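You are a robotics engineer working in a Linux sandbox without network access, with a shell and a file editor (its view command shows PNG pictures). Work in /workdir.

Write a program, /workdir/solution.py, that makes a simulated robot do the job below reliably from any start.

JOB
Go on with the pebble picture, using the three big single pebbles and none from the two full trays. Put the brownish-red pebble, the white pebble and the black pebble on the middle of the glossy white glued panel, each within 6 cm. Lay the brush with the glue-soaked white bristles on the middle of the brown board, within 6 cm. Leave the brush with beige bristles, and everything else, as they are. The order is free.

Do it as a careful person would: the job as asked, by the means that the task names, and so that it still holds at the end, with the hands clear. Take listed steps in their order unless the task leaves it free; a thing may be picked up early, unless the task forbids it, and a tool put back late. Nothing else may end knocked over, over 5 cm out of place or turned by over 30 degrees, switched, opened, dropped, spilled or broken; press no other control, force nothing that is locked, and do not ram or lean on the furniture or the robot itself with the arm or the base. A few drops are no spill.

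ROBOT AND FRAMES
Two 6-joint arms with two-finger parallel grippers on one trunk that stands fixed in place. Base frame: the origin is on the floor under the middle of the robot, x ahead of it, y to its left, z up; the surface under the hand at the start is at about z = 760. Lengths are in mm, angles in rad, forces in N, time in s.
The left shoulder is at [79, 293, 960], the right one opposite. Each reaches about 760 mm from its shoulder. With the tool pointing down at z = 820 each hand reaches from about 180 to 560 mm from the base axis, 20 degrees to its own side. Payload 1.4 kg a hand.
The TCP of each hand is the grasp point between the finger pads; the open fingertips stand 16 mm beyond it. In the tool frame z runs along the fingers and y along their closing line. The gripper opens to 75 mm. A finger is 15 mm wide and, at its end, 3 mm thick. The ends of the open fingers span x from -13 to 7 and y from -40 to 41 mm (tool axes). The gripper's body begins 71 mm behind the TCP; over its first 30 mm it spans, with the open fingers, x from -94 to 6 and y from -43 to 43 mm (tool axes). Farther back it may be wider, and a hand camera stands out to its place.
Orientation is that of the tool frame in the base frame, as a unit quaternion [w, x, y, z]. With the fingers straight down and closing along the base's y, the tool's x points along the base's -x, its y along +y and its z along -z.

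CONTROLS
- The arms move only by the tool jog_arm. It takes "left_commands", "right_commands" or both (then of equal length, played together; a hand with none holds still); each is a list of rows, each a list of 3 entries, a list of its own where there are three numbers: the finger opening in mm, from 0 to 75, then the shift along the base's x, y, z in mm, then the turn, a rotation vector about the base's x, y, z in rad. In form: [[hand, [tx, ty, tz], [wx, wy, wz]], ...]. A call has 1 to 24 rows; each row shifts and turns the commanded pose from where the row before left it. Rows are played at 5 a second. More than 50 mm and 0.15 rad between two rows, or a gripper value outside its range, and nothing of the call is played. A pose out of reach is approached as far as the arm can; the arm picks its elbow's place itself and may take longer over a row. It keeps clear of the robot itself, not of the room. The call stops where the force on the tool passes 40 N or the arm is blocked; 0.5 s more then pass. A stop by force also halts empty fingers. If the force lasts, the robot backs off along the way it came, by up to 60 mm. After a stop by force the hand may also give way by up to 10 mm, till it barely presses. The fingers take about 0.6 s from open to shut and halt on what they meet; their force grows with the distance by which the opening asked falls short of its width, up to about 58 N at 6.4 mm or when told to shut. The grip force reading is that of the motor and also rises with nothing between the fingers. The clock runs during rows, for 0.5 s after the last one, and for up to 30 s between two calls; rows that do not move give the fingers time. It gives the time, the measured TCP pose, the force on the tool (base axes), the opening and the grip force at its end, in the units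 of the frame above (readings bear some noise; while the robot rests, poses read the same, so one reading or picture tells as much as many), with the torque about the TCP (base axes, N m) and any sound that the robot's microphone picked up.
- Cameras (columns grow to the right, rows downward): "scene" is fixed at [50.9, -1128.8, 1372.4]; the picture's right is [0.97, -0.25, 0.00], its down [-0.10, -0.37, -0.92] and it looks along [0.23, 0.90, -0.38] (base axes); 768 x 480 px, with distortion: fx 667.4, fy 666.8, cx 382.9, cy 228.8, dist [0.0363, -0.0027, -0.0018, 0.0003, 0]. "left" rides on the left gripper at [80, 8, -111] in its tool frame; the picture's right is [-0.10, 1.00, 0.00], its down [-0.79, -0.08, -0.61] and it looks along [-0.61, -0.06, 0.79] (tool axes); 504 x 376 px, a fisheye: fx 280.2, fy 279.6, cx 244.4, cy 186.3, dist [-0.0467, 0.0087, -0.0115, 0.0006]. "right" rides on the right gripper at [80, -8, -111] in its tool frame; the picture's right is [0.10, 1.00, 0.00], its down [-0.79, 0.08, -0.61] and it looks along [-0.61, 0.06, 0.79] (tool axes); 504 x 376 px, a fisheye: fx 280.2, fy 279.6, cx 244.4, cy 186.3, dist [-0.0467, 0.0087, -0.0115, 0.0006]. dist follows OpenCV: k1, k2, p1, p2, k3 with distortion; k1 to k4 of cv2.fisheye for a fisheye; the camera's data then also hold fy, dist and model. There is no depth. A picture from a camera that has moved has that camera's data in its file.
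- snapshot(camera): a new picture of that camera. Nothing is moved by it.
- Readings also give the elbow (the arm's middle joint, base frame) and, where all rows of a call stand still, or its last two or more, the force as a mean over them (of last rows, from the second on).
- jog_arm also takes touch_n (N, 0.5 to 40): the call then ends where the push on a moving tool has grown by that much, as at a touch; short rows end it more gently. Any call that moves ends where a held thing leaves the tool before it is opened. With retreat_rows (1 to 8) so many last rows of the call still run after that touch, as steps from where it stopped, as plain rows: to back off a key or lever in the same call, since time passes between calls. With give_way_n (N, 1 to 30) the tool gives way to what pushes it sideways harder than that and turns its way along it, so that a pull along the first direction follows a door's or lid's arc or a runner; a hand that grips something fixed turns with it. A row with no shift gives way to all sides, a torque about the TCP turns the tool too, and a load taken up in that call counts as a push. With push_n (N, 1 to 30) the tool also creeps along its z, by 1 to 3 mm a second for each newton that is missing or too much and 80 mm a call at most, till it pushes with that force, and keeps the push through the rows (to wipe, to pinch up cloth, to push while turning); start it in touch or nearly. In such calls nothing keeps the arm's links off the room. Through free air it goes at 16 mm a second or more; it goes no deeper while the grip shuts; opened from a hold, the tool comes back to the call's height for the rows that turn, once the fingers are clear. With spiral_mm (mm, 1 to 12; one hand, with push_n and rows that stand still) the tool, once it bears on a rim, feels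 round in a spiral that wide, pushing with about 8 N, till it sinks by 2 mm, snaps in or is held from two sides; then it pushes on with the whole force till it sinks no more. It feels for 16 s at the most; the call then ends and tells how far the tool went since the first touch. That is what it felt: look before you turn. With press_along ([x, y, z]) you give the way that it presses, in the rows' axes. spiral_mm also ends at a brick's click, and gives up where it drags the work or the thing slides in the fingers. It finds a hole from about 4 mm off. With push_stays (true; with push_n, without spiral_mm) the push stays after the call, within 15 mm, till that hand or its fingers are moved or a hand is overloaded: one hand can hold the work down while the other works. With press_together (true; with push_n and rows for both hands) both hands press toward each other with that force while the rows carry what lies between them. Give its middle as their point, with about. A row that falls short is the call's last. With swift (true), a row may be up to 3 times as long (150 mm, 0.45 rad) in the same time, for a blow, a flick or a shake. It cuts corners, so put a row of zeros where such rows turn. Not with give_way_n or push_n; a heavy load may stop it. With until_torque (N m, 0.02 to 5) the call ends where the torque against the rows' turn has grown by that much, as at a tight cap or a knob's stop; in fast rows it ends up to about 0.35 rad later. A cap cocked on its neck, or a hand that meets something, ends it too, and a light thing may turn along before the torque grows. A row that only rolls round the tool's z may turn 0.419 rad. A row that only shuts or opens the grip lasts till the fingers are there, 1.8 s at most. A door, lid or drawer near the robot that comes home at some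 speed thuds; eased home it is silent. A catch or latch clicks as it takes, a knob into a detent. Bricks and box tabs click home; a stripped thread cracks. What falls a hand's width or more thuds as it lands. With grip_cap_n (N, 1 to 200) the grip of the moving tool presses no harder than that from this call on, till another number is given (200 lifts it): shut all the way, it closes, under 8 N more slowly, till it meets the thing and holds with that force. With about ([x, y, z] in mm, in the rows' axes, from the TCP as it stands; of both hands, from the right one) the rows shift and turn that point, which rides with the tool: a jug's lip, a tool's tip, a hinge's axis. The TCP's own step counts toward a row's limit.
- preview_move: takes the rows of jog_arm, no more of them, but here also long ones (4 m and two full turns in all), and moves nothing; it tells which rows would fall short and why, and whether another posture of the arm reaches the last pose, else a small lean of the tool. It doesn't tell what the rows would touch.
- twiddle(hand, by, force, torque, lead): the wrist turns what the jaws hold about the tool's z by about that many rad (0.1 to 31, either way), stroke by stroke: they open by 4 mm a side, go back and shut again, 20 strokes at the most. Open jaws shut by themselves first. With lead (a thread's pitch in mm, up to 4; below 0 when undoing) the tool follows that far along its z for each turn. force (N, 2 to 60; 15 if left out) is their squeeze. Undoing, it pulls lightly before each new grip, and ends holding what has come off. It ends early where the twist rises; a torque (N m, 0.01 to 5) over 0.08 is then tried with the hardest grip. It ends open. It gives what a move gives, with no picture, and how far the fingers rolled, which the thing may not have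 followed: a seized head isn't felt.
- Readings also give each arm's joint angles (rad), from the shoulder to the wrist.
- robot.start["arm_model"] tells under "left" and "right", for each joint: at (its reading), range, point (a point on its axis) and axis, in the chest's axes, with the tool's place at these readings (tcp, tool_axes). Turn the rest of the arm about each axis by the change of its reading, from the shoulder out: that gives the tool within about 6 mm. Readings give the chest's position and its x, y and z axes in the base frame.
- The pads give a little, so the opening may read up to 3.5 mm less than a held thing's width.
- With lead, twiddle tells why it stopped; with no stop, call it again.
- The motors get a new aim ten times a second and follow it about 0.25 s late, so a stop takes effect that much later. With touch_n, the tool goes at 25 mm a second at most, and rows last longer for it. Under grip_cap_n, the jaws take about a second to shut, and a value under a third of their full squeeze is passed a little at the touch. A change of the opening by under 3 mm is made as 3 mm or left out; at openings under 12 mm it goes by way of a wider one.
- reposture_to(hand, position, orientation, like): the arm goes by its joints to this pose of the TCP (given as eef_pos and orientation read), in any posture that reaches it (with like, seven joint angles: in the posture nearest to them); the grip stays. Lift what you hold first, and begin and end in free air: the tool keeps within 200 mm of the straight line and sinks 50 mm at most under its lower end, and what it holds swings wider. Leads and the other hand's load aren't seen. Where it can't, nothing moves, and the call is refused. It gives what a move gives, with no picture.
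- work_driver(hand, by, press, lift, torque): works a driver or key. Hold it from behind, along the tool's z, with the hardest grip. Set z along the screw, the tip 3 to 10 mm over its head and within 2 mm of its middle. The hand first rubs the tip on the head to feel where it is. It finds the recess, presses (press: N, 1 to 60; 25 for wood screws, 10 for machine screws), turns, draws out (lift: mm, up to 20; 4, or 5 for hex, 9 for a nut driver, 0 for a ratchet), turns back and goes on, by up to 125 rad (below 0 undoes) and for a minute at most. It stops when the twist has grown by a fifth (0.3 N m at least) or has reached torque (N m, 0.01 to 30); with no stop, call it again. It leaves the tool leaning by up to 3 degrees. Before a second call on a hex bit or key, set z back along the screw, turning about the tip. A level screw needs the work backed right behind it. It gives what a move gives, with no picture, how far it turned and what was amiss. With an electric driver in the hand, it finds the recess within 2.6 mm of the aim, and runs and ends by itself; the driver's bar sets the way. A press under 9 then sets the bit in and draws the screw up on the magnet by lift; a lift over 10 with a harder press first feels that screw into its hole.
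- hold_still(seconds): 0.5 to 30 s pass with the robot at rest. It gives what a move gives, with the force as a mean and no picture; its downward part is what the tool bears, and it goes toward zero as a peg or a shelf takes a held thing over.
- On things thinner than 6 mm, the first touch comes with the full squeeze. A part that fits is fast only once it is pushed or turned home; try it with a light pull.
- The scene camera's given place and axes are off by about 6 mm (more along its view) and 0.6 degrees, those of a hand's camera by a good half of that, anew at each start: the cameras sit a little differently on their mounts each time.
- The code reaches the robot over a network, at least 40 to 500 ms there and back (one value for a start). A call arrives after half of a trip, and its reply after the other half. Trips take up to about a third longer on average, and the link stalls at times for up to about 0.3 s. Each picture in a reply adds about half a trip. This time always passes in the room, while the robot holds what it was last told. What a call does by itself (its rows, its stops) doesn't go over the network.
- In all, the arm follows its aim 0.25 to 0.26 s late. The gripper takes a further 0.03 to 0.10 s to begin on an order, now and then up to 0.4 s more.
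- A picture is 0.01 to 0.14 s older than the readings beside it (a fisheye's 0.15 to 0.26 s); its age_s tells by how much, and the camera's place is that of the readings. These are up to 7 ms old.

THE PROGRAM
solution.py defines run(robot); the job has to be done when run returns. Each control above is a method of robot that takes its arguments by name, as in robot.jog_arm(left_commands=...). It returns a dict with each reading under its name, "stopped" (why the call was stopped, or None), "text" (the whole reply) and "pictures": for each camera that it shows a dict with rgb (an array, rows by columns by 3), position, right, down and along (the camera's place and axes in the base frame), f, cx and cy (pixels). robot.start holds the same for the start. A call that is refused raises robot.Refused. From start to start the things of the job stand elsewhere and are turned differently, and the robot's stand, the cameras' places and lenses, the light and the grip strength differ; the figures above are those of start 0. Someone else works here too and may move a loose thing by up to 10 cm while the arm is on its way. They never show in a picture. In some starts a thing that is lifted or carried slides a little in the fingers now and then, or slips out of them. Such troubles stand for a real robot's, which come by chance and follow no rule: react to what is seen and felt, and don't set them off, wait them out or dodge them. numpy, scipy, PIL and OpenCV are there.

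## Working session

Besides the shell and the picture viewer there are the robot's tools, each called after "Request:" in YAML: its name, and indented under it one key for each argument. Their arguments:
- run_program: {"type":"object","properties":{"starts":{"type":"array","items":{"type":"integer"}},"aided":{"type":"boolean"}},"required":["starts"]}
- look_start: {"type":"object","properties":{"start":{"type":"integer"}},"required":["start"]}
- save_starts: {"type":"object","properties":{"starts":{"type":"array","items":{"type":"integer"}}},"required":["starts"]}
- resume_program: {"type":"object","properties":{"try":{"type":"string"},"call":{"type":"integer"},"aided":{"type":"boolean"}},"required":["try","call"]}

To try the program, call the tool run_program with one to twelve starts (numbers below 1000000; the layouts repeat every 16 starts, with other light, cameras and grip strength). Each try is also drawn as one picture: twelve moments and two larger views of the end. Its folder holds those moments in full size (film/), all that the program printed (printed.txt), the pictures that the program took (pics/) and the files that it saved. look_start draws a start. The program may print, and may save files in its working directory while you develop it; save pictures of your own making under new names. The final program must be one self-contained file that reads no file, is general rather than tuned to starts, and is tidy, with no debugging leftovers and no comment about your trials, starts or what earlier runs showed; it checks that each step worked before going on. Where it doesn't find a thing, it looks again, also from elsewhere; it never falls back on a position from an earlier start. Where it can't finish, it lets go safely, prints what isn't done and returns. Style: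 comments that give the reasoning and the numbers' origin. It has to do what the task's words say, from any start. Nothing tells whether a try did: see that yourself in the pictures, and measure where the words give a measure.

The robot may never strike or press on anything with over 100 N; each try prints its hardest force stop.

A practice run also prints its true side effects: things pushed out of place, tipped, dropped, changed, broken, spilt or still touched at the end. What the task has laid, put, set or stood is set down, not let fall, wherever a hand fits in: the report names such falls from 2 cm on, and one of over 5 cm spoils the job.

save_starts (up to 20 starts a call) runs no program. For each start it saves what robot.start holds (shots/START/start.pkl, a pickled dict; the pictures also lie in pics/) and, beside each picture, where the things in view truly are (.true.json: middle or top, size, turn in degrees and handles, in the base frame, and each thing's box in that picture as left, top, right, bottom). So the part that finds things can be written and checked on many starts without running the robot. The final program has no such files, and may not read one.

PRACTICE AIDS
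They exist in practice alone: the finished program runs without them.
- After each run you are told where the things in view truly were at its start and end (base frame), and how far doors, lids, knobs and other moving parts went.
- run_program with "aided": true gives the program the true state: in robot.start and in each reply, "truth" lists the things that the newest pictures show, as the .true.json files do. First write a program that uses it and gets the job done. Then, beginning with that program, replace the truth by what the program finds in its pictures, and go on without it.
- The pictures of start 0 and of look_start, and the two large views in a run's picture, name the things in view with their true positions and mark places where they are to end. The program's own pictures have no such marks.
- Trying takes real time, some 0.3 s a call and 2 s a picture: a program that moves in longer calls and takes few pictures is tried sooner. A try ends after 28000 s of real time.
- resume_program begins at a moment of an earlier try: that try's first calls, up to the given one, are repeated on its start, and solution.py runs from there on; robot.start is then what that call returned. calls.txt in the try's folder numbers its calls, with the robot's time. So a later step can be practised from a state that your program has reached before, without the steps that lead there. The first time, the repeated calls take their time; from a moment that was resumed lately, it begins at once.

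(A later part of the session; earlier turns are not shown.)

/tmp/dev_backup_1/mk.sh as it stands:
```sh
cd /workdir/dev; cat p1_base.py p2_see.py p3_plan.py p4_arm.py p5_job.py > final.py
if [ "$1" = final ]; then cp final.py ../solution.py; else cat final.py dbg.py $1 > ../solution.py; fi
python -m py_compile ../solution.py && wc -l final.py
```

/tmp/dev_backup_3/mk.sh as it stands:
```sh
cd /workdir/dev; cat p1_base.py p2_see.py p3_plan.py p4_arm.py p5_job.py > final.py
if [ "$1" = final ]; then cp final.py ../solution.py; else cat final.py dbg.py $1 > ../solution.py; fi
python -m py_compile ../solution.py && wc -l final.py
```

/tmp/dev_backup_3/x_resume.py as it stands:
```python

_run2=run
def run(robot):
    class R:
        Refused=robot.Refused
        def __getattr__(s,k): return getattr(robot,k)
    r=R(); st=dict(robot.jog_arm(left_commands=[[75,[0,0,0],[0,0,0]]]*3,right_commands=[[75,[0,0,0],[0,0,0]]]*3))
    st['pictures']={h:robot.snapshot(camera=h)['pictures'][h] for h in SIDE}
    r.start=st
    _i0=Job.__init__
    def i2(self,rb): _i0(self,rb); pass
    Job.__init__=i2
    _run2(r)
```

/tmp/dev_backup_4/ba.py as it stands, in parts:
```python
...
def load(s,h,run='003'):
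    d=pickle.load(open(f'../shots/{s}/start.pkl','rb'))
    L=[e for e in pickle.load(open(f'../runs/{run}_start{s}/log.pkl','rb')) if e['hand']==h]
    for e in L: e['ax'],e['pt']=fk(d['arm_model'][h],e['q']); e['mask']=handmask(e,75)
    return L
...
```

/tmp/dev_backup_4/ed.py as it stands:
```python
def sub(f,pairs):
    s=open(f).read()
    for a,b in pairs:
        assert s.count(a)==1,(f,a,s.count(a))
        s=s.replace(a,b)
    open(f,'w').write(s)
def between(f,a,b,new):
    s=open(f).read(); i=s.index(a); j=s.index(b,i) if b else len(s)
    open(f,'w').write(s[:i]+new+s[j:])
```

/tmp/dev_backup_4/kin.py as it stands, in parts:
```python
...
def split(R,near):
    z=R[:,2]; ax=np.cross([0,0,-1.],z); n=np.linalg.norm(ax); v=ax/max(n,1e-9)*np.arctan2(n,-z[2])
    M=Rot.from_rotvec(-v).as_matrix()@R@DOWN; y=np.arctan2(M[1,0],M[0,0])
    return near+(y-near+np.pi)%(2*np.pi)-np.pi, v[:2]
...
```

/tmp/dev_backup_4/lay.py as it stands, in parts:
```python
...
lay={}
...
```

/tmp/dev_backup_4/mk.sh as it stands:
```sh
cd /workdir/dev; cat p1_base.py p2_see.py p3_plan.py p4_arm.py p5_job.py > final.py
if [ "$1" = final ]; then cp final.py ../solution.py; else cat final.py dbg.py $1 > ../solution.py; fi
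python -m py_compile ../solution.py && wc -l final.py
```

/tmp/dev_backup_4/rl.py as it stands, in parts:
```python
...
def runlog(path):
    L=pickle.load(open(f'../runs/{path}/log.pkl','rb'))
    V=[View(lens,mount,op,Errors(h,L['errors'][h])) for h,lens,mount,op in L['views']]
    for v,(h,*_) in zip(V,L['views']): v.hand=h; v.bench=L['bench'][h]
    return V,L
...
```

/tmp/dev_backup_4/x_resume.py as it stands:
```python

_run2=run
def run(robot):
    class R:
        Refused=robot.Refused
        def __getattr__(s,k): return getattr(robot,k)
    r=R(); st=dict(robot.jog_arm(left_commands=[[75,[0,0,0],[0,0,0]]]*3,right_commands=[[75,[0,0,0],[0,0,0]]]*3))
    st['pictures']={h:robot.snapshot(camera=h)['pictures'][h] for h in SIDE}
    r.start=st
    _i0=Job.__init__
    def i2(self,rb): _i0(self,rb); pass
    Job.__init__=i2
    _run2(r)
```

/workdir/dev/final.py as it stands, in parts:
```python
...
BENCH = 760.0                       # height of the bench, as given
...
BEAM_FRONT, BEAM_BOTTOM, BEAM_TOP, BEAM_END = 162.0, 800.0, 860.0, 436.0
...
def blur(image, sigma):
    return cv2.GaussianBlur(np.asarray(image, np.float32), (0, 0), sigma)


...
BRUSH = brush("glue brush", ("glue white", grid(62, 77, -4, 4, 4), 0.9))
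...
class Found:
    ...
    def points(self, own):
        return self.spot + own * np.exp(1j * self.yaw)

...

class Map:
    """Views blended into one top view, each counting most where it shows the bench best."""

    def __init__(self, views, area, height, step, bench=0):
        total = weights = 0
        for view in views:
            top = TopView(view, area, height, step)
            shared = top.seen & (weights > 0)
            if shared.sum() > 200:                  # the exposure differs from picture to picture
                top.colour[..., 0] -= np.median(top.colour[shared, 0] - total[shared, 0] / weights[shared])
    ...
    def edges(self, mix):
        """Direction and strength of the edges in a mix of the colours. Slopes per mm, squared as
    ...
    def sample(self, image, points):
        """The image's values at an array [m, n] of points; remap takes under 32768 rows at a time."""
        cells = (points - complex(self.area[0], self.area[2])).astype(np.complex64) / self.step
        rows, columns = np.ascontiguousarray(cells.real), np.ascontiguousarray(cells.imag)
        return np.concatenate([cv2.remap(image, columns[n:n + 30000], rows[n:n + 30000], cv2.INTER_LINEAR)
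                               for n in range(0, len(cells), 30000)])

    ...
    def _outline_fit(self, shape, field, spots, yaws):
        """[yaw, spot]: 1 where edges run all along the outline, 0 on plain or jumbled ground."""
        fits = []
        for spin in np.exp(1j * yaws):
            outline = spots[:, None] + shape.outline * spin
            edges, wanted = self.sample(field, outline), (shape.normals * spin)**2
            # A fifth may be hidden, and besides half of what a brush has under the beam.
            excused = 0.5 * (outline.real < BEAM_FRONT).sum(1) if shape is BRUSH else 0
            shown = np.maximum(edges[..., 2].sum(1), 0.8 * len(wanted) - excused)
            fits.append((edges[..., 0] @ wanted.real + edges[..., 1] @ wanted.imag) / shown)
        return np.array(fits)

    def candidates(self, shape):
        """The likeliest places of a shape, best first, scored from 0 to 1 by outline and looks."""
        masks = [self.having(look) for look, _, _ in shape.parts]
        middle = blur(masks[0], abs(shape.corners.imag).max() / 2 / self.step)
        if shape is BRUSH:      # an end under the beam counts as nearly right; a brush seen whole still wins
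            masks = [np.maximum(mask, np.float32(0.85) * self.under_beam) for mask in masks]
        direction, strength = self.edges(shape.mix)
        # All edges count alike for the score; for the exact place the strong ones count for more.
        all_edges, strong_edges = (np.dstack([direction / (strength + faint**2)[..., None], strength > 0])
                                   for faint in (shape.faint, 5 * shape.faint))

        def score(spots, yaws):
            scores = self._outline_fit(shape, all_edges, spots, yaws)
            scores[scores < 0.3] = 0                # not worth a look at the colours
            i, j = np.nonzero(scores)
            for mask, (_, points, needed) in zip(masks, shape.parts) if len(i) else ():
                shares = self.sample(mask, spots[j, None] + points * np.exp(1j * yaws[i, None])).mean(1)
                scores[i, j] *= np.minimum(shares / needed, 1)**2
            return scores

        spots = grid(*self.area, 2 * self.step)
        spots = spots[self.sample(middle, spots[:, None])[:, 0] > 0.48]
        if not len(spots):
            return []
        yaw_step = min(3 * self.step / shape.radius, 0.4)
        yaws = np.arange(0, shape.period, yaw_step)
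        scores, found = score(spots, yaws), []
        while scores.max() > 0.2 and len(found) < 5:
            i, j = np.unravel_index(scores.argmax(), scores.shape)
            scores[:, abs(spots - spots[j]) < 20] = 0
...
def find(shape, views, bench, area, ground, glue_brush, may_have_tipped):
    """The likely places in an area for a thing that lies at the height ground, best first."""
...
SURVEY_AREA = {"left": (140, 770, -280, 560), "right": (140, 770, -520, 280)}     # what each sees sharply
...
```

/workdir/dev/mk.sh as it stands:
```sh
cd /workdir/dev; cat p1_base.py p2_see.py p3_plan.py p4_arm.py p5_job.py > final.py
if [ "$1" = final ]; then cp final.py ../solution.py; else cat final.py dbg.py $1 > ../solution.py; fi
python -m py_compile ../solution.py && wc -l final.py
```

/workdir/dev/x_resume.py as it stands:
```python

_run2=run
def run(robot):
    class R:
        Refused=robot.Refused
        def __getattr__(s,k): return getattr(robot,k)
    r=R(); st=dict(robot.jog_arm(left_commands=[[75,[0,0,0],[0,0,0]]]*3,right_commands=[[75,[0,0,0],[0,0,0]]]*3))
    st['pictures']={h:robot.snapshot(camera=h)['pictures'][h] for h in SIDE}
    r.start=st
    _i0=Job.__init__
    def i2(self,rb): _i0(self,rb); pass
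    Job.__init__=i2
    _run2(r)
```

View /workdir/runs/041_start4007/film.png

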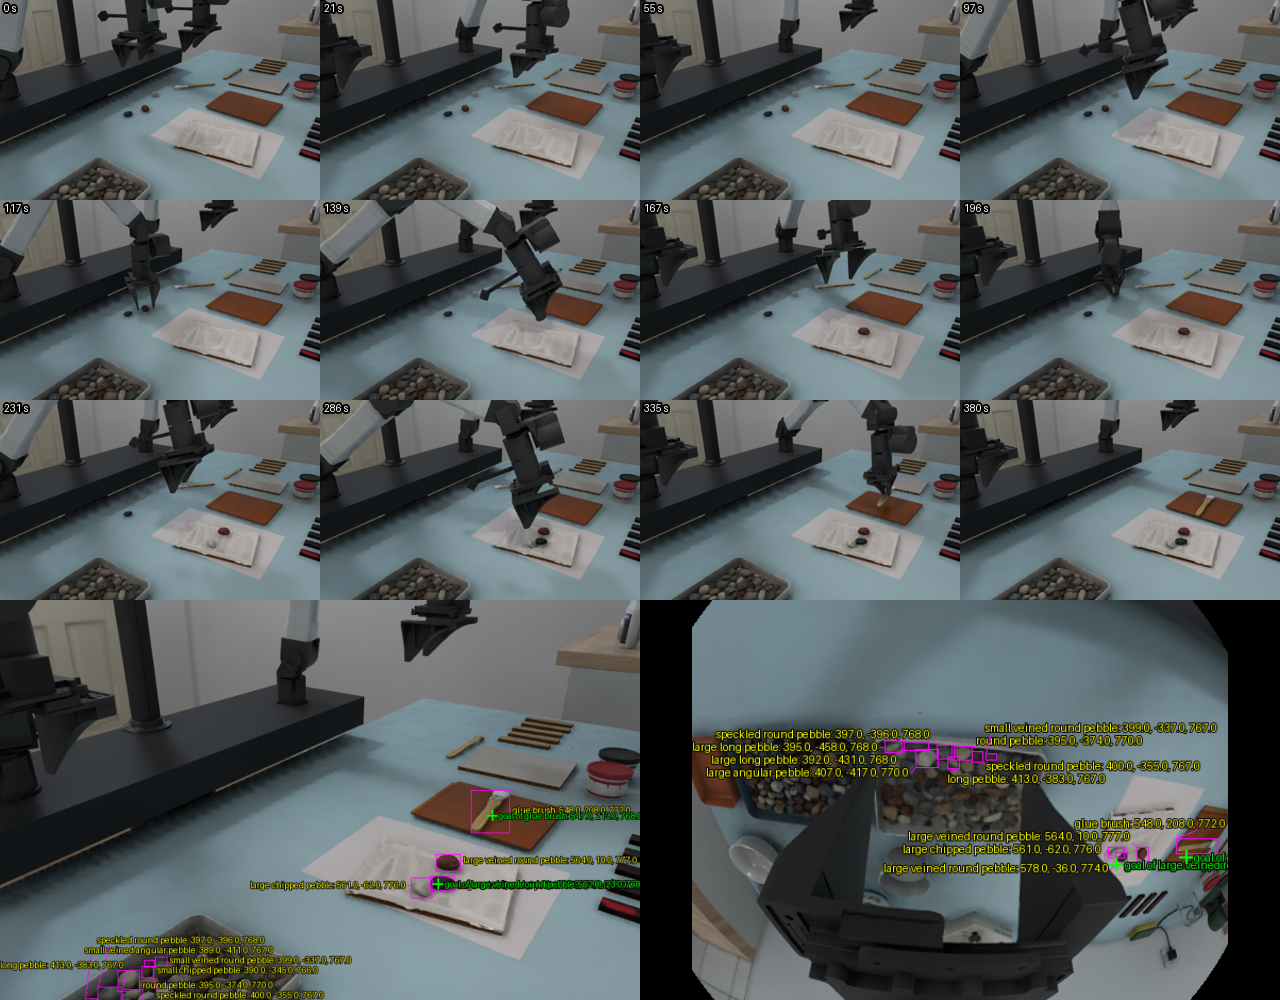

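```bash
cd /workdir/runs; python - <<'E'
import cv2,glob,json,numpy as np,os
rows=[]
for d in ('040_start4003','041_start4012'):
    L=[l.split() for l in open(d+'/calls.txt') if l[0].isdigit()]
    P=[int(l[0]) for l in L if l[-1]=='preview_move']; print(d,P,[L[p-1][1] for p in P])
    pics=sorted(glob.glob(d+'/pics/*_left.png')); 
    T=[(json.load(open(p[:-4]+'.json')),p) for p in pics]
    t0=float(L[P[3]-1][1])
    key=[k for k in T[0][0] if 'time' in k or 'clock' in k]; print(key, list(T[0][0].keys()))
    sel=[(j,p) for j,p in T if j.get('time_s',0)>t0-6][1::2][:10]
    ims=[]
    for j,p in sel:
        im=cv2.resize(cv2.imread(p),None,fx=.62,fy=.62); cv2.putText(im,'%s %.0fs'%(d[-4:],j['time_s']),(60,18),0,.55,(0,255,255),2); ims.append(im)
    while len(ims)<10: ims.append(ims[0]*0)
    rows+= [np.hstack(ims[:5]),np.hstack(ims[5:])]
cv2.imwrite('/tmp/a.png',np.vstack(rows))
E
```

```text
040_start4003 [53, 110, 166, 226, 251, 278] ['104.0', '162.5', '222.2', '289.1', '323.7', '352.0']
[] ['position', 'right', 'down', 'along', 'f', 'cx', 'cy', 'fy', 'dist', 'model', 'age_s']Traceback (most recent call last):
  File "<stdin>", line 14, in <module>
IndexError: list index out of range
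```

View /tmp/a.png

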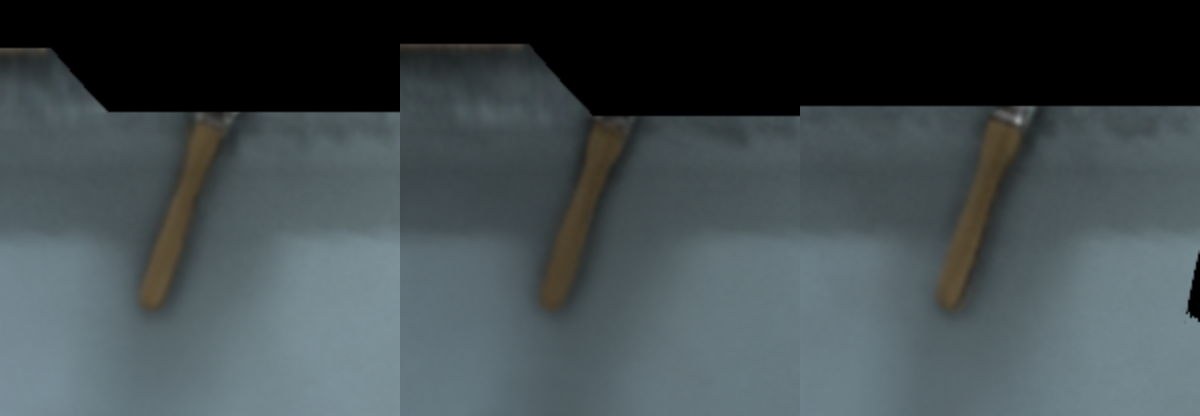

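```bash
cd /workdir/runs; ls 040_start4003/pics/*.png | xargs -n1 basename | tail -40 | tr '\n' ' '; echo; python - <<'E'
import cv2,glob,json,numpy as np,os
rows=[]
for d in ('040_start4003','041_start4012'):
    L=[l.split() for l in open(d+'/calls.txt') if l[0].isdigit()]
    P=[int(l[0]) for l in L if l[-1]=='preview_move']
    S=[l for l in L if l[-1]=='snapshot']
    pics=sorted(p for p in glob.glob(d+'/pics/*.png') if not os.path.basename(p).startswith('000'))
    print(d,P,len(S),len(pics))
    last=[i for i,l in enumerate(S) if L[int(l[0])][-1]!='snapshot' and int(l[0])>P[3]-8][:10]
    ims=[]
    for i in last:
        im=cv2.resize(cv2.imread(pics[i]),None,fx=.62,fy=.62); cv2.putText(im,'%s #%s'%(d[-4:],S[i][0]),(60,18),0,.55,(0,255,255),2); ims.append(im)
    while len(ims)<10: ims.append(ims[0]*0)
    rows+= [np.hstack(ims[:5]),np.hstack(ims[5:])]
cv2.imwrite('/tmp/b.png',np.vstack(rows))
E
```

```text
194_right.png 195_right.png 243_right.png 245_right.png 249_left.png 250_left.png 252_left.png 253_left.png 259_left.png 260_left.png 268_left.png 269_left.png 271_left.png 272_left.png 275_left.png 276_left.png 280_left.png 281_left.png 286_left.png 287_left.png 305_left.png 306_left.png 308_left.png 309_left.png 315_left.png 316_left.png 358_left.png 359_left.png 361_left.png 362_left.png 364_left.png 365_left.png 369_right.png 370_right.png 372_right.png 373_right.png 375_right.png 376_right.png 378_right.png 379_right.png 
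040_start4003 [53, 110, 166, 226, 251, 278] 88 88
041_start4012 [53, 107, 163, 221, 264] 78 78
```

View /tmp/b.png

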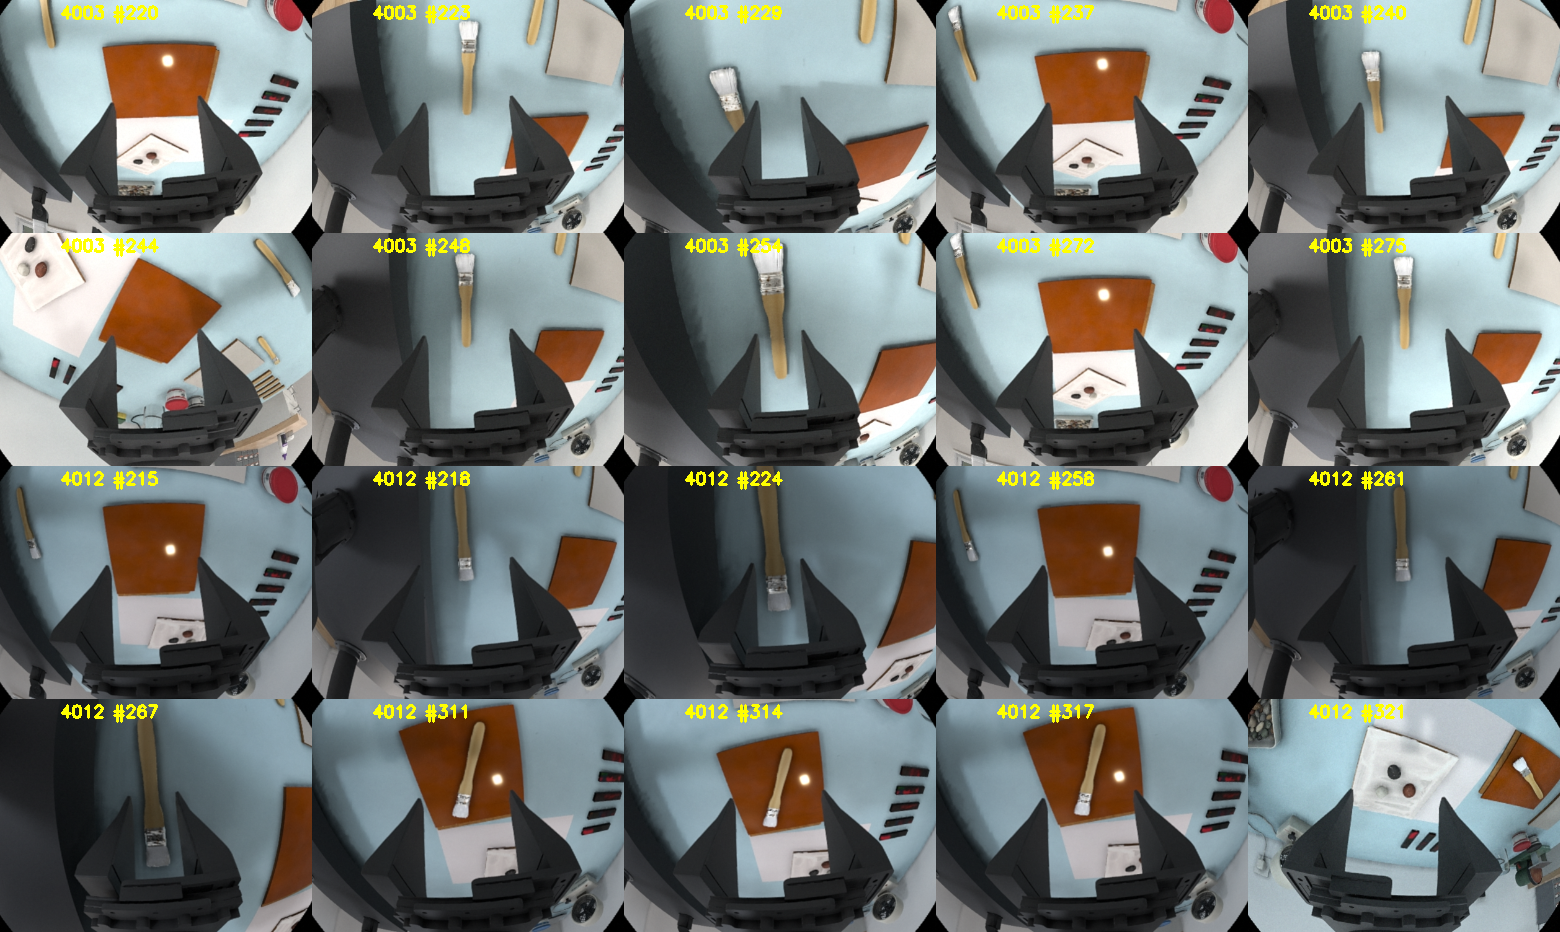

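```bash
cd /workdir; bash dev/mk.sh x_resume.py
```

```text
1389 final.py
```

Request:
resume_program:
  try: "033_start3014"
  call: 236

```text
start 3014: the program ran to its end; ended at 818 s after 239 calls; force stops 0; side effects: none; picture: runs/042_start3014/film.png
truly, at the start (base frame, mm): large veined round pebble middle [285.0, -106.0, 768.0], turned 109.0 degrees; glued panel top [600.0, -87.0, 768.0], turned 39.0 degrees; large chipped pebble middle [229.0, 115.0, 767.0], turned -175.0 degrees; large veined round pebble middle [263.0, -201.0, 766.0], turned -154.0 degrees; glue brush middle [278.0, 260.0, 764.0], turned 159.0 degrees; brown board top [606.0, 191.0, 768.0], turned -75.0 degrees; painted board middle [601.0, 190.0, 764.0], turned -75.0 degrees; veined round pebble middle [391.0, -340.0, 767.0], turned 66.0 degrees; chipped pebble middle [406.0, -340.0, 768.0], turned 111.0 degrees; large angular pebble middle [429.0, -341.0, 771.0], turned -136.0 degrees; round pebble middle [400.0, -356.0, 769.0], turned -29.0 degrees; paper sheet middle [550.0, -50.0, 760.0], its own corners [[402.0, 55.0, 760.0], [401.0, -155.0, 761.0], [698.0, -155.0, 760.0], [699.0, 55.0, 760.0]], 100% lying open; bare panel middle [515.0, 400.0, 764.0], turned -88.0 degrees; paint brush middle [385.0, 449.0, 764.0], turned 88.0 degrees; veined angular pebble middle [418.0, -364.0, 767.0], turned 40.0 degrees; angular pebble middle [447.0, -350.0, 768.0], turned 112.0 degrees
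truly, at the end (base frame, mm): large veined round pebble middle [602.0, -59.0, 777.0], turned 7.0 degrees; glued panel top [600.0, -87.0, 768.0], turned 39.0 degrees; large chipped pebble middle [620.0, -108.0, 776.0], turned -145.0 degrees; large veined round pebble middle [566.0, -96.0, 774.0], turned -162.0 degrees; glue brush middle [197.0, 271.0, 764.0], turned 160.0 degrees; brown board top [606.0, 191.0, 768.0], turned -75.0 degrees; paint brush middle [385.0, 449.0, 764.0], turned 88.0 degrees; round pebble middle [395.0, -424.0, 770.0], turned 125.0 degrees; small veined round pebble middle [399.0, -387.0, 767.0], turned -80.0 degrees; speckled round pebble middle [400.0, -405.0, 767.0], turned 147.0 degrees; speckled round pebble middle [399.0, -373.0, 767.0], turned -142.0 degrees; round pebble middle [400.0, -356.0, 769.0], turned -29.0 degrees; speckled round pebble middle [397.0, -446.0, 768.0], turned -159.0 degrees; veined round pebble middle [391.0, -340.0, 767.0], turned 66.0 degrees; speckled round pebble middle [415.0, -394.0, 770.0], turned -163.0 degrees; round pebble middle [415.0, -415.0, 768.0], turned -149.0 degrees
Not done: the glue brush was not seen on the middle of the brown board.
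s:l s:r s:l s:r m:glue  s:l s:r m:glue  s:l s:r m:glue  m:glue  m:glue  m:glue  m:glue  m:glue  m:glue  m:glue  m:glue  m:glue  m:glue  m:glue  m:glue  t=818
```

```bash
cd /workdir; grep -A24 "TAKE" runs/042_start3014/log.txt | grep -v "look\|relax" | cut -c1-150 | head -40; bash dev/mk.sh final; cmp solution.py /tmp/final_v4.py && echo same
```

```text
1389 final.py
same
```

```bash
cd /workdir; grep -c "excused" runs/042_start3014/solution.py; grep -n "find glue b\|MOVE\|INSPECT" runs/042_start3014/log.txt | head -20 | cut -c1-150
```

```text
2
24: 400.0 # 22   find glue brush [0, 1, 2, 3, 4, 5, 6] 760.0 None => 202.5 265.8 yaw 159  score 0.15
49: 455.1 # 44   find glue brush [7, 8, 9, 10, 11, 12, 13] 760.0 None => None
50: 455.1 # 44 MOVE glue brush
68: 510.8 # 67   find glue brush [14, 15, 16, 17, 18, 19, 20] 760.0 None => 202.5 266.7 yaw 157  score 0.19
86: 552.5 # 90   find glue brush [21, 22, 23, 24, 25, 26, 27] 760.0 None => None
87: 552.5 # 90 MOVE glue brush
105: 593.7 #113   find glue brush [28, 29, 30, 31, 32, 33, 34] 760.0 None => 202.5 264.2 yaw 157  score 0.17
123: 636.1 #136   find glue brush [35, 36, 37, 38, 39, 40, 41] 760.0 None => 517.1 92.5 yaw 283  score 0.14
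124: 636.1 #136 MOVE glue brush
142: 676.9 #159   find glue brush [42, 43, 44, 45, 46, 47, 48] 760.0 None => 205.0 265.0 yaw 159  score 0.16
159: 717.4 #181   find glue brush [49, 50, 51, 52, 53, 54, 55] 760.0 None => None
160: 717.4 #181 MOVE glue brush
161: 717.4 #181 MOVE glue brush
163: 724.5 #182 INSPECT  brown board
168: 733.6 #186 INSPECT  glued panel
172: 737.7 #189 INSPECT  brownish-red pebble
176: 743.0 #192 INSPECT  white pebble
180: 745.7 #195 INSPECT  black pebble
184: 748.8 #198 MOVE glue brush
185: 748.8 #198 MOVE glue brush
```

```bash
cd /workdir/dev; export OMP_NUM_THREADS=1; python - <<'E'
from ed import *
sub('p2_see.py',[
("""        middle = blur(masks[0], abs(shape.corners.imag).max() / 2 / self.step)
        if shape is BRUSH:      # an end under the beam counts as nearly right; a brush seen whole still wins
            masks = [np.maximum(mask, np.float32(0.85) * self.under_beam) for mask in masks]
""",""),
("""        spots = spots[self.sample(middle""","""        middle = blur(masks[0], abs(shape.corners.imag).max() / 2 / self.step)
        spots = spots[self.sample(middle"""),
("""                shares = self.sample(mask, spots[j, None] + points * np.exp(1j * yaws[i, None])).mean(1)
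""","""                places = spots[j, None] + points * np.exp(1j * yaws[i, None])
                # What is excused counts as nearly right, so that a brush seen whole still wins.
                shares = np.maximum(self.sample(mask, places), 0.85 * excused(shape, places)).mean(1)
"""),
("""            # A fifth may be hidden, and besides half of what a brush has under the beam.
            excused = 0.5 * (outline.real < BEAM_FRONT).sum(1) if shape is BRUSH else 0
            shown = np.maximum(edges[..., 2].sum(1), 0.8 * len(wanted) - excused)
""","""            # A fifth may be hidden, and besides half of what is excused.
            shown = np.maximum(edges[..., 2].sum(1), 0.8 * len(wanted) - 0.5 * excused(shape, outline).sum(1))
"""),
("""class Map:
""","""def excused(shape, points):
    \"\"\"Which points of a thing need not be seen: the long brush may have an end under the beam.\"\"\"
    return (points.real < BEAM_FRONT) & (shape is BRUSH)


class Map:
"""),
])
E
cat > d34.py <<'E'
exec(open('rl.py').read())
import sys,os,time
for d,starts in (('042_start3014',(0,14,28,42)),('037_start16',(42,56,70))):
    V,L=runlog(d)
    for k in starts:
        vs=V[k:k+7]; t=time.process_time(); r=find(BRUSH,vs,vs[0].bench,SURVEY_AREA[vs[0].hand],BENCH,None,False)
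        print(d,k,['(%d %d %d %.2f)'%(x.spot.real,x.spot.imag,np.degrees(x.yaw),x.score) for x in r[:3]],'%.1fs'%(time.process_time()-t),flush=True)
from lay import lay
for p in sorted(glob.glob('../runs/02[239]*/log.pkl')):
    d=p.split('/')[2]; V,L=runlog(d); s=int(d[9:])%16; out=[]
    true=[complex(*a[1]) for a in lay[s] if a[0]=='glue brush'][0]
    for vs in (V[:7],V[7:14]):
        r=find(BRUSH,vs,vs[0].bench,SURVEY_AREA[vs[0].hand],BENCH,None,False)
        out.append('%s true %.2f false %.2f'%(vs[0].hand[0],max([x.score for x in r if abs(x.spot-true)<15]+[0]),max([x.score for x in r if abs(x.spot-true)>=15]+[0])))
    print(d,s,*out,flush=True)
E
python d34.py; bash mk.sh x_resume.py; awk 'length>118' final.py
```

```text
042_start3014 0 ['(193 268 161 0.84)', '(175 275 161 0.73)', '(207 262 164 0.24)'] 2.6s
042_start3014 14 ['(192 269 160 0.85)', '(175 275 160 0.73)', '(207 262 164 0.24)'] 2.4s
042_start3014 28 ['(192 266 161 0.81)', '(175 275 158 0.69)', '(207 260 164 0.23)'] 2.2s
042_start3014 42 ['(193 268 161 0.84)', '(175 274 160 0.74)', '(519 107 283 0.13)'] 2.2s
037_start16 42 ['(162 207 268 0.81)', '(148 189 254 0.51)', '(162 253 92 0.19)'] 3.1s
037_start16 56 ['(162 207 268 0.83)', '(162 190 268 0.38)', '(161 254 92 0.35)'] 3.3s
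037_start16 70 ['(163 207 268 0.83)', '(160 275 93 0.59)', '(163 190 268 0.22)'] 3.0s
022_start165 5 l true 0.93 false 0.71 r true 0.83 false 0.72
022_start166 6 l true 0.94 false 0.16 r true 0.13 false 0.00
022_start168 8 l true 0.93 false 0.00 r true 0.91 false 0.00
022_start170 10 l true 0.93 false 0.00 r true 0.80 false 0.00
022_start171 11 l true 0.93 false 0.12 r true 0.87 false 0.27
022_start173 13 l true 0.89 false 0.56 r true 0.00 false 0.00
023_start169 9 l true 0.94 false 0.00 r true 0.87 false 0.00
023_start172 12 l true 0.91 false 0.00 r true 0.67 false 0.00
023_start174 14 l true 0.91 false 0.00 r true 0.00 false 0.00
023_start175 15 l true 0.94 false 0.07 r true 0.91 false 0.00
023_start177 1 l true 0.93 false 0.07 r true 0.00 false 0.00
023_start180 4 l true 0.94 false 0.83 r true 0.92 false 0.77
029_start1010 2 l true 0.94 false 0.07 r true 0.92 false 0.00
029_start1034 10 l true 0.93 false 0.00 r true 0.81 false 0.00
029_start1035 11 l true 0.93 false 0.15 r true 0.88 false 0.16
029_start1036 12 l true 0.92 false 0.04 r true 0.64 false 0.00
029_start1037 13 l true 0.93 false 0.00 r true 0.00 false 0.00
029_start1058 2 l true 0.94 false 0.00 r true 0.92 false 0.00
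029_start1074 2 l true 0.94 false 0.00 r true 0.92 false 0.00
029_start1090 2 l true 0.95 false 0.02 r true 0.91 false 0.00
029_start1106 2 l true 0.94 false 0.04 r true 0.91 false 0.00
1393 final.py
```

Request:
resume_program:
  try: "033_start3014"
  call: 236

```text
start 3014: the program ran to its end; ended at 733 s after 200 calls; force stops 0; side effects: none; picture: runs/043_start3014/film.png
truly, at the start (base frame, mm): large veined round pebble middle [285.0, -106.0, 768.0], turned 109.0 degrees; glued panel top [600.0, -87.0, 768.0], turned 39.0 degrees; large chipped pebble middle [229.0, 115.0, 767.0], turned -175.0 degrees; large veined round pebble middle [263.0, -201.0, 766.0], turned -154.0 degrees; glue brush middle [278.0, 260.0, 764.0], turned 159.0 degrees; brown board top [606.0, 191.0, 768.0], turned -75.0 degrees; painted board middle [601.0, 190.0, 764.0], turned -75.0 degrees; veined round pebble middle [391.0, -340.0, 767.0], turned 66.0 degrees; chipped pebble middle [406.0, -340.0, 768.0], turned 111.0 degrees; large angular pebble middle [429.0, -341.0, 771.0], turned -136.0 degrees; round pebble middle [400.0, -356.0, 769.0], turned -29.0 degrees; paper sheet middle [550.0, -50.0, 760.0], its own corners [[402.0, 55.0, 760.0], [401.0, -155.0, 761.0], [698.0, -155.0, 760.0], [699.0, 55.0, 760.0]], 100% lying open; bare panel middle [515.0, 400.0, 764.0], turned -88.0 degrees; paint brush middle [385.0, 449.0, 764.0], turned 88.0 degrees; veined angular pebble middle [418.0, -364.0, 767.0], turned 40.0 degrees; angular pebble middle [447.0, -350.0, 768.0], turned 112.0 degrees
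truly, at the end (base frame, mm): large veined round pebble middle [602.0, -59.0, 777.0], turned 7.0 degrees; glued panel top [600.0, -87.0, 768.0], turned 39.0 degrees; large chipped pebble middle [620.0, -108.0, 776.0], turned -145.0 degrees; large veined round pebble middle [566.0, -96.0, 774.0], turned -162.0 degrees; glue brush middle [610.0, 212.0, 772.0], turned 61.0 degrees; brown board top [606.0, 191.0, 768.0], turned -75.0 degrees; paint brush middle [385.0, 449.0, 764.0], turned 88.0 degrees; round pebble middle [395.0, -424.0, 770.0], turned 125.0 degrees; speckled round pebble middle [400.0, -405.0, 767.0], turned 147.0 degrees; small veined round pebble middle [399.0, -387.0, 767.0], turned -80.0 degrees; speckled round pebble middle [399.0, -373.0, 767.0], turned -142.0 degrees; speckled round pebble middle [397.0, -446.0, 768.0], turned -159.0 degrees; round pebble middle [400.0, -356.0, 769.0], turned -29.0 degrees; veined round pebble middle [391.0, -340.0, 767.0], turned 66.0 degrees; speckled round pebble middle [415.0, -394.0, 770.0], turned -163.0 degrees; round pebble middle [415.0, -415.0, 768.0], turned -149.0 degrees
s:l s:r takefail:glue brus m:glue  takefail:glue brus m:glue  takefail:glue brus m:glue  m:glue  t=733
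```

```bash
cd /workdir; grep -A24 "TAKE" runs/043_start3014/log.txt | grep -v "look\|relax" | cut -c1-150 | head -40; bash dev/mk.sh final
```

```text
 501.9 # 56 TAKE  glue brush  
 507.6 # 57     l move err [-1.3 0.7 -1.4] n 1 -> True [205.6 262.6 808.4] (-20 -16 0) op 37.9 gf 0 lead [1.3 -0.7 1.4]
 507.6 # 59   find glue brush [16] 760.0 (194+266j) => 194.5 269.1 yaw 160  score 0.86
 517.5 # 67     l sink dz 8.1 n 8 -> True [207.5 264.2 785.9] (-20 -17 0) op 37.9 gf 0 lead [-0.3 0.3 -8.8]
 519.8 # 69     l set_jaws 51.9 n 2 -> None [209.5 269.1 786.5] (-20 -17 1) op 51.6 gf 0 lead [-2.3 -4.6 -9.4]
 521.8 # 70     l move err [-2.4 -0.4 -5.2] n 1 -> True [207.2 268.8 817.3] (-20 -17 1) op 51.8 gf 0 lead [2.2 0.4 5.4]
 521.8 # 70 TAKE FAILED
 521.8 # 70 MOVE glue brush
 521.8 # 70 INSPECT  brown board 
 524.6 # 72     l set_jaws 75.0 n 2 -> None [208.3 268.8 818.0] (-20 -17 1) op 74.9 gf 0 lead [1.1 0.4 4.6]
 528.8 # 73     l move err [-0.3 -1.1 -0.3] n 1 -> True [483.6 145.1 906.9] (20 16 -1) op 74.9 gf 0 lead [0.1 1.1 0.4]
 528.8 # 75   find brown board [17] 760.0 (592+186j) => 591.7 191.5 yaw 17  score 0.91
 528.8 # 75 INSPECT  glue brush 
 538.5 # 77     l move err [3.2 -1.7 -2.7] n 2 -> True [207.2 293.5 901.3] (-110 0 1) op 74.9 gf 0 lead [-3.4 1.8 2.8]
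 538.5 # 79   find glue brush [18] 760.0 (195+269j) => 194.3 268.0 yaw 160  score 0.84
 543.8 # 81     l set_jaws 38.0 n 2 -> None [205.2 294.0 901.5] (-110 0 1) op 36.7 gf 0 lead [-1.3 1.2 2.7]
 543.8 # 82     l can_come_down err [10.7 26.0 123.8] n 1 -> True [205.2 294.0 901.5] (-110 0 1) op 36.7 gf 0 lead [-1.3 1.2 2.7]
 543.8 # 82 TAKE  glue brush  
 546.1 # 83     l move err [-3.3 0.4 -3.9] n 1 -> True [218.7 294.4 897.6] (-110 0 0) op 36.7 gf 0 lead [3.2 -0.4 3.8]
 552.8 # 85     l move err [0.4 0.0 -2.5] n 2 -> True [222.4 268.0 807.1] (-20 -24 1) op 36.7 gf 0 lead [-0.4 -0.1 2.7]
 554.4 # 86     l move err [-1.3 1.9 -4.0] n 1 -> True [193.1 269.9 805.6] (-19 -25 0) op 36.7 gf 0 lead [1.1 -1.8 4.0]
 554.4 # 88   find glue brush [19] 760.0 (194+268j) => 181.6 272.8 yaw 160  score 0.18
 559.0 # 90     l set_jaws 50.7 n 2 -> None [193.0 269.7 805.6] (-19 -25 0) op 50.9 gf 0 lead [1.2 -1.6 4.0]
 561.0 # 91     l move err [-2.2 0.8 -4.8] n 1 -> True [190.8 270.5 836.8] (-19 -25 0) op 50.9 gf 0 lead [2.1 -0.8 5.0]
 561.0 # 91 TAKE FAILED
 561.0 # 91 MOVE glue brush
 561.0 # 91 INSPECT  brown board 
 563.9 # 93     l set_jaws 75.0 n 2 -> None [191.5 270.4 837.4] (-19 -24 0) op 74.9 gf 0 lead [1.5 -0.7 4.4]
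 565.6 # 94     l move err [-2.1 -1.5 -2.7] n 1 -> True [219.9 268.9 834.7] (-19 -24 0) op 74.9 gf 0 lead [2.0 1.5 2.8]
 569.9 # 95     l move err [-1.1 1.0 -2.2] n 1 -> True [482.3 153.1 905.0] (20 16 -1) op 74.9 gf 0 lead [1.0 -0.9 2.2]
 571.5 # 96     l move err [1.3 -0.0 -1.0] n 1 -> True [484.7 152.1 906.2] (20 16 0) op 74.9 gf 0 lead [-1.3 0.1 1.0]
 571.5 # 98   find brown board [20] 760.0 (592+192j) => 593.6 186.4 yaw 14  score 0.83
 571.5 # 98 INSPECT  glue brush 
 581.4 #100     l move err [3.2 -1.1 -1.7] n 2 -> True [207.0 293.0 902.3] (-110 0 1) op 74.9 gf 0 lead [-3.4 1.3 1.8]
 581.4 #102   find glue brush [21] 760.0 (194+268j) => 194.1 267.4 yaw 161  score 0.85
 586.5 #104     l set_jaws 38.0 n 2 -> None [205.6 292.6 902.1] (-110 0 1) op 37.9 gf 0 lead [-2.0 1.6 2.1]
 586.5 #105     l can_come_down err [11.4 25.2 124.4] n 1 -> True [205.6 292.6 902.1] (-110 0 1) op 37.9 gf 0 lead [-2.0 1.6 2.1]
 586.5 #105 TAKE  glue brush  
 588.8 #106     l move err [-4.0 -0.8 -5.1] n 1 -> True [218.0 291.7 896.9] (-110 0 0) op 37.9 gf 0 lead [3.9 0.8 5.0]
 595.5 #108     l move err [0.2 0.8 -3.0] n 2 -> True [222.2 268.1 806.6] (-20 -24 1) op 37.9 gf 0 lead [-0.2 -0.8 3.2]
1393 final.py
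```

```bash
cd /workdir; wc -l solution.py; diff solution.py dev/final.py && echo same; tail -80 runs/043_start3014/log.txt | cut -c1-220
```

```text
1393 solution.py
same
 581.4 #100     l move err [3.2 -1.1 -1.7] n 2 -> True [207.0 293.0 902.3] (-110 0 1) op 74.9 gf 0 lead [-3.4 1.3 1.8]
 581.4 #102     look 21
 581.4 #102   find glue brush [21] 760.0 (194+268j) => 194.1 267.4 yaw 161  score 0.85
 586.5 #104     l set_jaws 38.0 n 2 -> None [205.6 292.6 902.1] (-110 0 1) op 37.9 gf 0 lead [-2.0 1.6 2.1]
 586.5 #105     l can_come_down err [11.4 25.2 124.4] n 1 -> True [205.6 292.6 902.1] (-110 0 1) op 37.9 gf 0 lead [-2.0 1.6 2.1]
 586.5 #105 TAKE  glue brush  
 588.8 #106     l move err [-4.0 -0.8 -5.1] n 1 -> True [218.0 291.7 896.9] (-110 0 0) op 37.9 gf 0 lead [3.9 0.8 5.0]
 595.5 #108     l move err [0.2 0.8 -3.0] n 2 -> True [222.2 268.1 806.6] (-20 -24 1) op 37.9 gf 0 lead [-0.2 -0.8 3.2]
 597.1 #109     l move err [-0.4 2.1 -3.5] n 1 -> True [193.8 269.4 806.1] (-19 -25 0) op 37.9 gf 0 lead [0.2 -2.0 3.4]
 597.1 #111     look 22
 597.1 #111   find glue brush [22] 760.0 (194+267j) => 173.0 274.7 yaw 161  score 0.55
 608.5 #120     l sink dz 8.5 n 9 -> True [195.8 267.0 786.2] (-19 -25 0) op 37.7 gf 0 lead [-4.6 0.1 -13.2]
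 610.8 #122     l set_jaws 51.7 n 2 -> None [197.1 272.4 786.9] (-19 -25 1) op 51.1 gf 0 lead [-5.9 -5.3 -13.8]
 612.8 #123     l move err [-3.6 1.9 -5.2] n 1 -> True [193.5 274.2 817.7] (-18 -25 1) op 51.6 gf 0 lead [3.3 -1.8 5.4]
 612.8 #123 TAKE FAILED
 612.8 #123 MOVE glue brush
 612.8 #123 INSPECT  brown board 
 615.5 #125     l set_jaws 75.0 n 2 -> None [194.4 273.1 817.6] (-19 -25 0) op 74.6 gf 0 lead [2.5 -0.7 5.4]
 617.1 #126     l move err [0.2 -0.9 -2.6] n 1 -> True [222.2 272.2 815.0] (-19 -24 0) op 74.6 gf 0 lead [-0.3 1.0 2.7]
 621.3 #127     l move err [-0.5 -0.3 -1.7] n 1 -> True [484.7 146.7 905.5] (20 16 0) op 74.6 gf 0 lead [0.5 0.3 1.7]
 623.0 #128     l move err [0.5 -0.5 -0.8] n 1 -> True [485.7 146.5 906.4] (20 16 0) op 74.6 gf 0 lead [-0.5 0.5 0.8]
 623.0 #130     look 23
 623.0 #130   find brown board [23] 760.0 (594+186j) => 593.1 189.4 yaw 15  score 0.81
 623.0 #130 INSPECT  glue brush 
 632.2 #132     l move err [2.1 -2.3 -2.7] n 2 -> True [201.0 292.4 901.4] (-100 1 1) op 74.6 gf 0 lead [-2.3 2.3 2.9]
 632.2 #134     look 24
 632.2 #134   find glue brush [24] 760.0 (194+267j) => 194.2 266.7 yaw 161  score 0.85
 637.4 #136     l set_jaws 38.0 n 2 -> None [200.1 293.4 900.7] (-100 0 1) op 39.6 gf 0 lead [-1.4 1.3 3.5]
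 637.4 #137     l can_come_down err [-19.3 35.4 123.2] n 1 -> True [200.1 293.4 900.7] (-100 0 1) op 39.6 gf 0 lead [-1.4 1.3 3.5]
 637.4 #137 TAKE  glue brush  
 643.0 #138     l move err [-1.8 -0.0 -3.0] n 1 -> True [217.6 258.0 806.5] (-20 -9 0) op 39.6 gf 0 lead [1.7 0.0 3.0]
 643.0 #140     look 25
 643.0 #140   find glue brush [25] 760.0 (194+267j) => 196.5 269.0 yaw 159  score 0.81
 654.1 #148     l sink dz 7.3 n 8 -> True [223.4 260.2 784.8] (-19 -8 0) op 39.6 gf 0 lead [-6.9 1.5 -6.4]
 659.3 #152     l relax  n 1 -> None [225.0 259.8 786.1] (-19 -8 0) op 39.6 gf 0 lead [-0.7 -0.4 1.9]
 659.3 #152     l hover err [3.3 -0.5 8.6] n 4 -> None [225.0 259.8 786.1] (-19 -8 0) op 39.6 gf 0 lead [-0.7 -0.4 1.9]
 662.5 #154     l set_jaws 0 n 2 -> None [225.8 259.2 785.4] (-19 -8 0) op 14.9 gf 27 lead [-1.5 0.2 2.7]
 665.2 #155     l move err [0.5 -2.4 -3.4] n 1 -> True [283.0 258.0 790.2] (-19 -8 0) op 14.9 gf 28 lead [-0.6 2.4 3.4]
 666.9 #156     l move err [-2.1 -1.4 -8.1] n 1 -> True [280.5 258.9 805.4] (-19 -9 0) op 14.9 gf 26 lead [1.8 1.5 8.0]
 666.9 #156 DELIVER  glue brush  
 666.9 #156 CARRY  glue brush  
 672.4 #157     l move err [-0.2 -2.4 0.1] n 1 -> True [590.3 186.1 820.1] (-117 -8 9) op 14.9 gf 27 lead [0.0 2.5 0.1]
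 678.6 #163     l sink dz 6.9 n 6 -> False [592.7 185.6 794.9] (-117 -8 9) op 14.9 gf 27 lead [-2.3 2.9 -3.1]
 683.5 #167     l relax  n 1 -> None [592.1 186.0 788.2] (-117 -8 9) op 14.9 gf 27 lead [-1.7 2.6 -2.4]
 683.5 #167     l ease_down dz 0.2 n 10 -> None [592.1 186.0 788.2] (-117 -8 9) op 14.9 gf 27 lead [-1.7 2.6 -2.4]
 683.5 #167     TRACE 29.3/-2.1 26.1/-4.0 19.8/-2.7 15.7/-3.6 10.0/-2.9 6.9/-3.1 5.2/-3.4 3.3/-3.5 0.3/-2.6
 685.9 #169     l set_jaws 34 n 2 -> None [591.9 186.1 787.6] (-117 -8 9) op 33.8 gf 0 lead [-1.5 2.5 -1.8]
 687.9 #170     l move err [-3.2 0.5 -14.9] n 1 -> True [588.7 186.6 808.6] (-117 -8 7) op 33.8 gf 0 lead [2.9 -0.4 14.8]
 687.9 #170 INSPECT  glue brush
 690.7 #172     l set_jaws 75.0 n 2 -> None [588.7 186.2 810.1] (-117 -8 7) op 74.6 gf 0 lead [2.9 -0.1 13.3]
 697.4 #174     l move err [-0.6 -2.4 -9.3] n 2 -> True [538.5 215.6 890.0] (-31 15 1) op 74.6 gf 0 lead [0.3 2.3 9.3]
 697.4 #176     look 26
 697.4 #176   find glue brush [26] 768.0 (594+186j) => 607.2 212.9 yaw 62  score 0.92
 697.4 #176 INSPECT  brown board
 701.4 #177     l move err [1.0 -1.6 -7.7] n 1 -> True [494.3 245.5 899.5] (-29 16 1) op 74.6 gf 0 lead [-1.4 1.6 7.8]
 701.4 #179     look 27
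 701.4 #179   find brown board [27] 760.0 (593+189j) => 602.0 194.8 yaw 15  score 0.91
 701.4 #179 INSPECT  glue brush
 704.9 #180     l move err [0.8 -1.1 0.3] n 1 -> True [553.3 243.3 899.6] (-30 17 0) op 74.6 gf 0 lead [-0.9 1.1 -0.2]
 704.9 #182     look 28
 704.9 #182   find glue brush [28] 768.0 (607+213j) => 608.2 213.5 yaw 62  score 0.94
 710.7 #183     l move err [5.0 -3.3 -5.3] n 1 -> True [305.0 396.7 974.7] (0 0 -1) op 74.6 gf 0 lead [-5.2 3.2 5.1]
 710.7 #183 INSPECT  glued panel
 714.8 #184     r move err [-2.0 -2.3 5.3] n 1 -> True [482.8 -114.6 909.6] (10 17 0) op 74.9 gf 0 lead [2.0 2.4 -5.2]
 714.8 #186     look 29
 714.8 #186   find glued panel [29] 760.0 (591-94j) => 588.7 -90.5 yaw 127  score 0.87
 714.8 #186 INSPECT  brownish-red pebble
 720.3 #187     r move err [0.0 -3.2 6.1] n 1 -> True [560.8 -70.7 863.5] (20 28 0) op 74.9 gf 0 lead [0.1 3.2 -6.0]
 720.3 #189     look 30
 720.3 #189   find brownish-red pebble [30] 768.0 (597-54j) => 591.3 -62.4 yaw 16  score 0.90
 720.3 #189 INSPECT  white pebble
 723.0 #190     r move err [-3.3 -2.7 -6.9] n 1 -> True [574.6 -130.8 847.9] (20 27 0) op 74.9 gf 0 lead [3.2 2.7 7.0]
 723.0 #192     look 31
 723.0 #192   find white pebble [31] 768.0 (614-115j) => 607.9 -113.8 yaw 28  score 0.78
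 723.0 #192 INSPECT  black pebble
 726.0 #193     r move err [0.0 -0.5 -3.3] n 1 -> True [534.1 -101.5 852.4] (21 23 0) op 74.9 gf 0 lead [-0.2 0.5 3.3]
 726.0 #195     look 32
 726.0 #195   find black pebble [32] 768.0 (563-90j) => 557.8 -98.9 yaw 17  score 0.94
 728.8 #196     r move err [-3.7 -2.4 -7.5] n 1 -> True [530.4 -103.9 872.5] (20 22 0) op 74.9 gf 0 lead [3.5 2.3 7.6]
 733.3 #197     r move err [0.6 -0.3 -0.2] n 1 -> True [300.6 -400.3 979.8] (0 1 0) op 74.9 gf 0 lead [-0.7 0.3 0.2]
```

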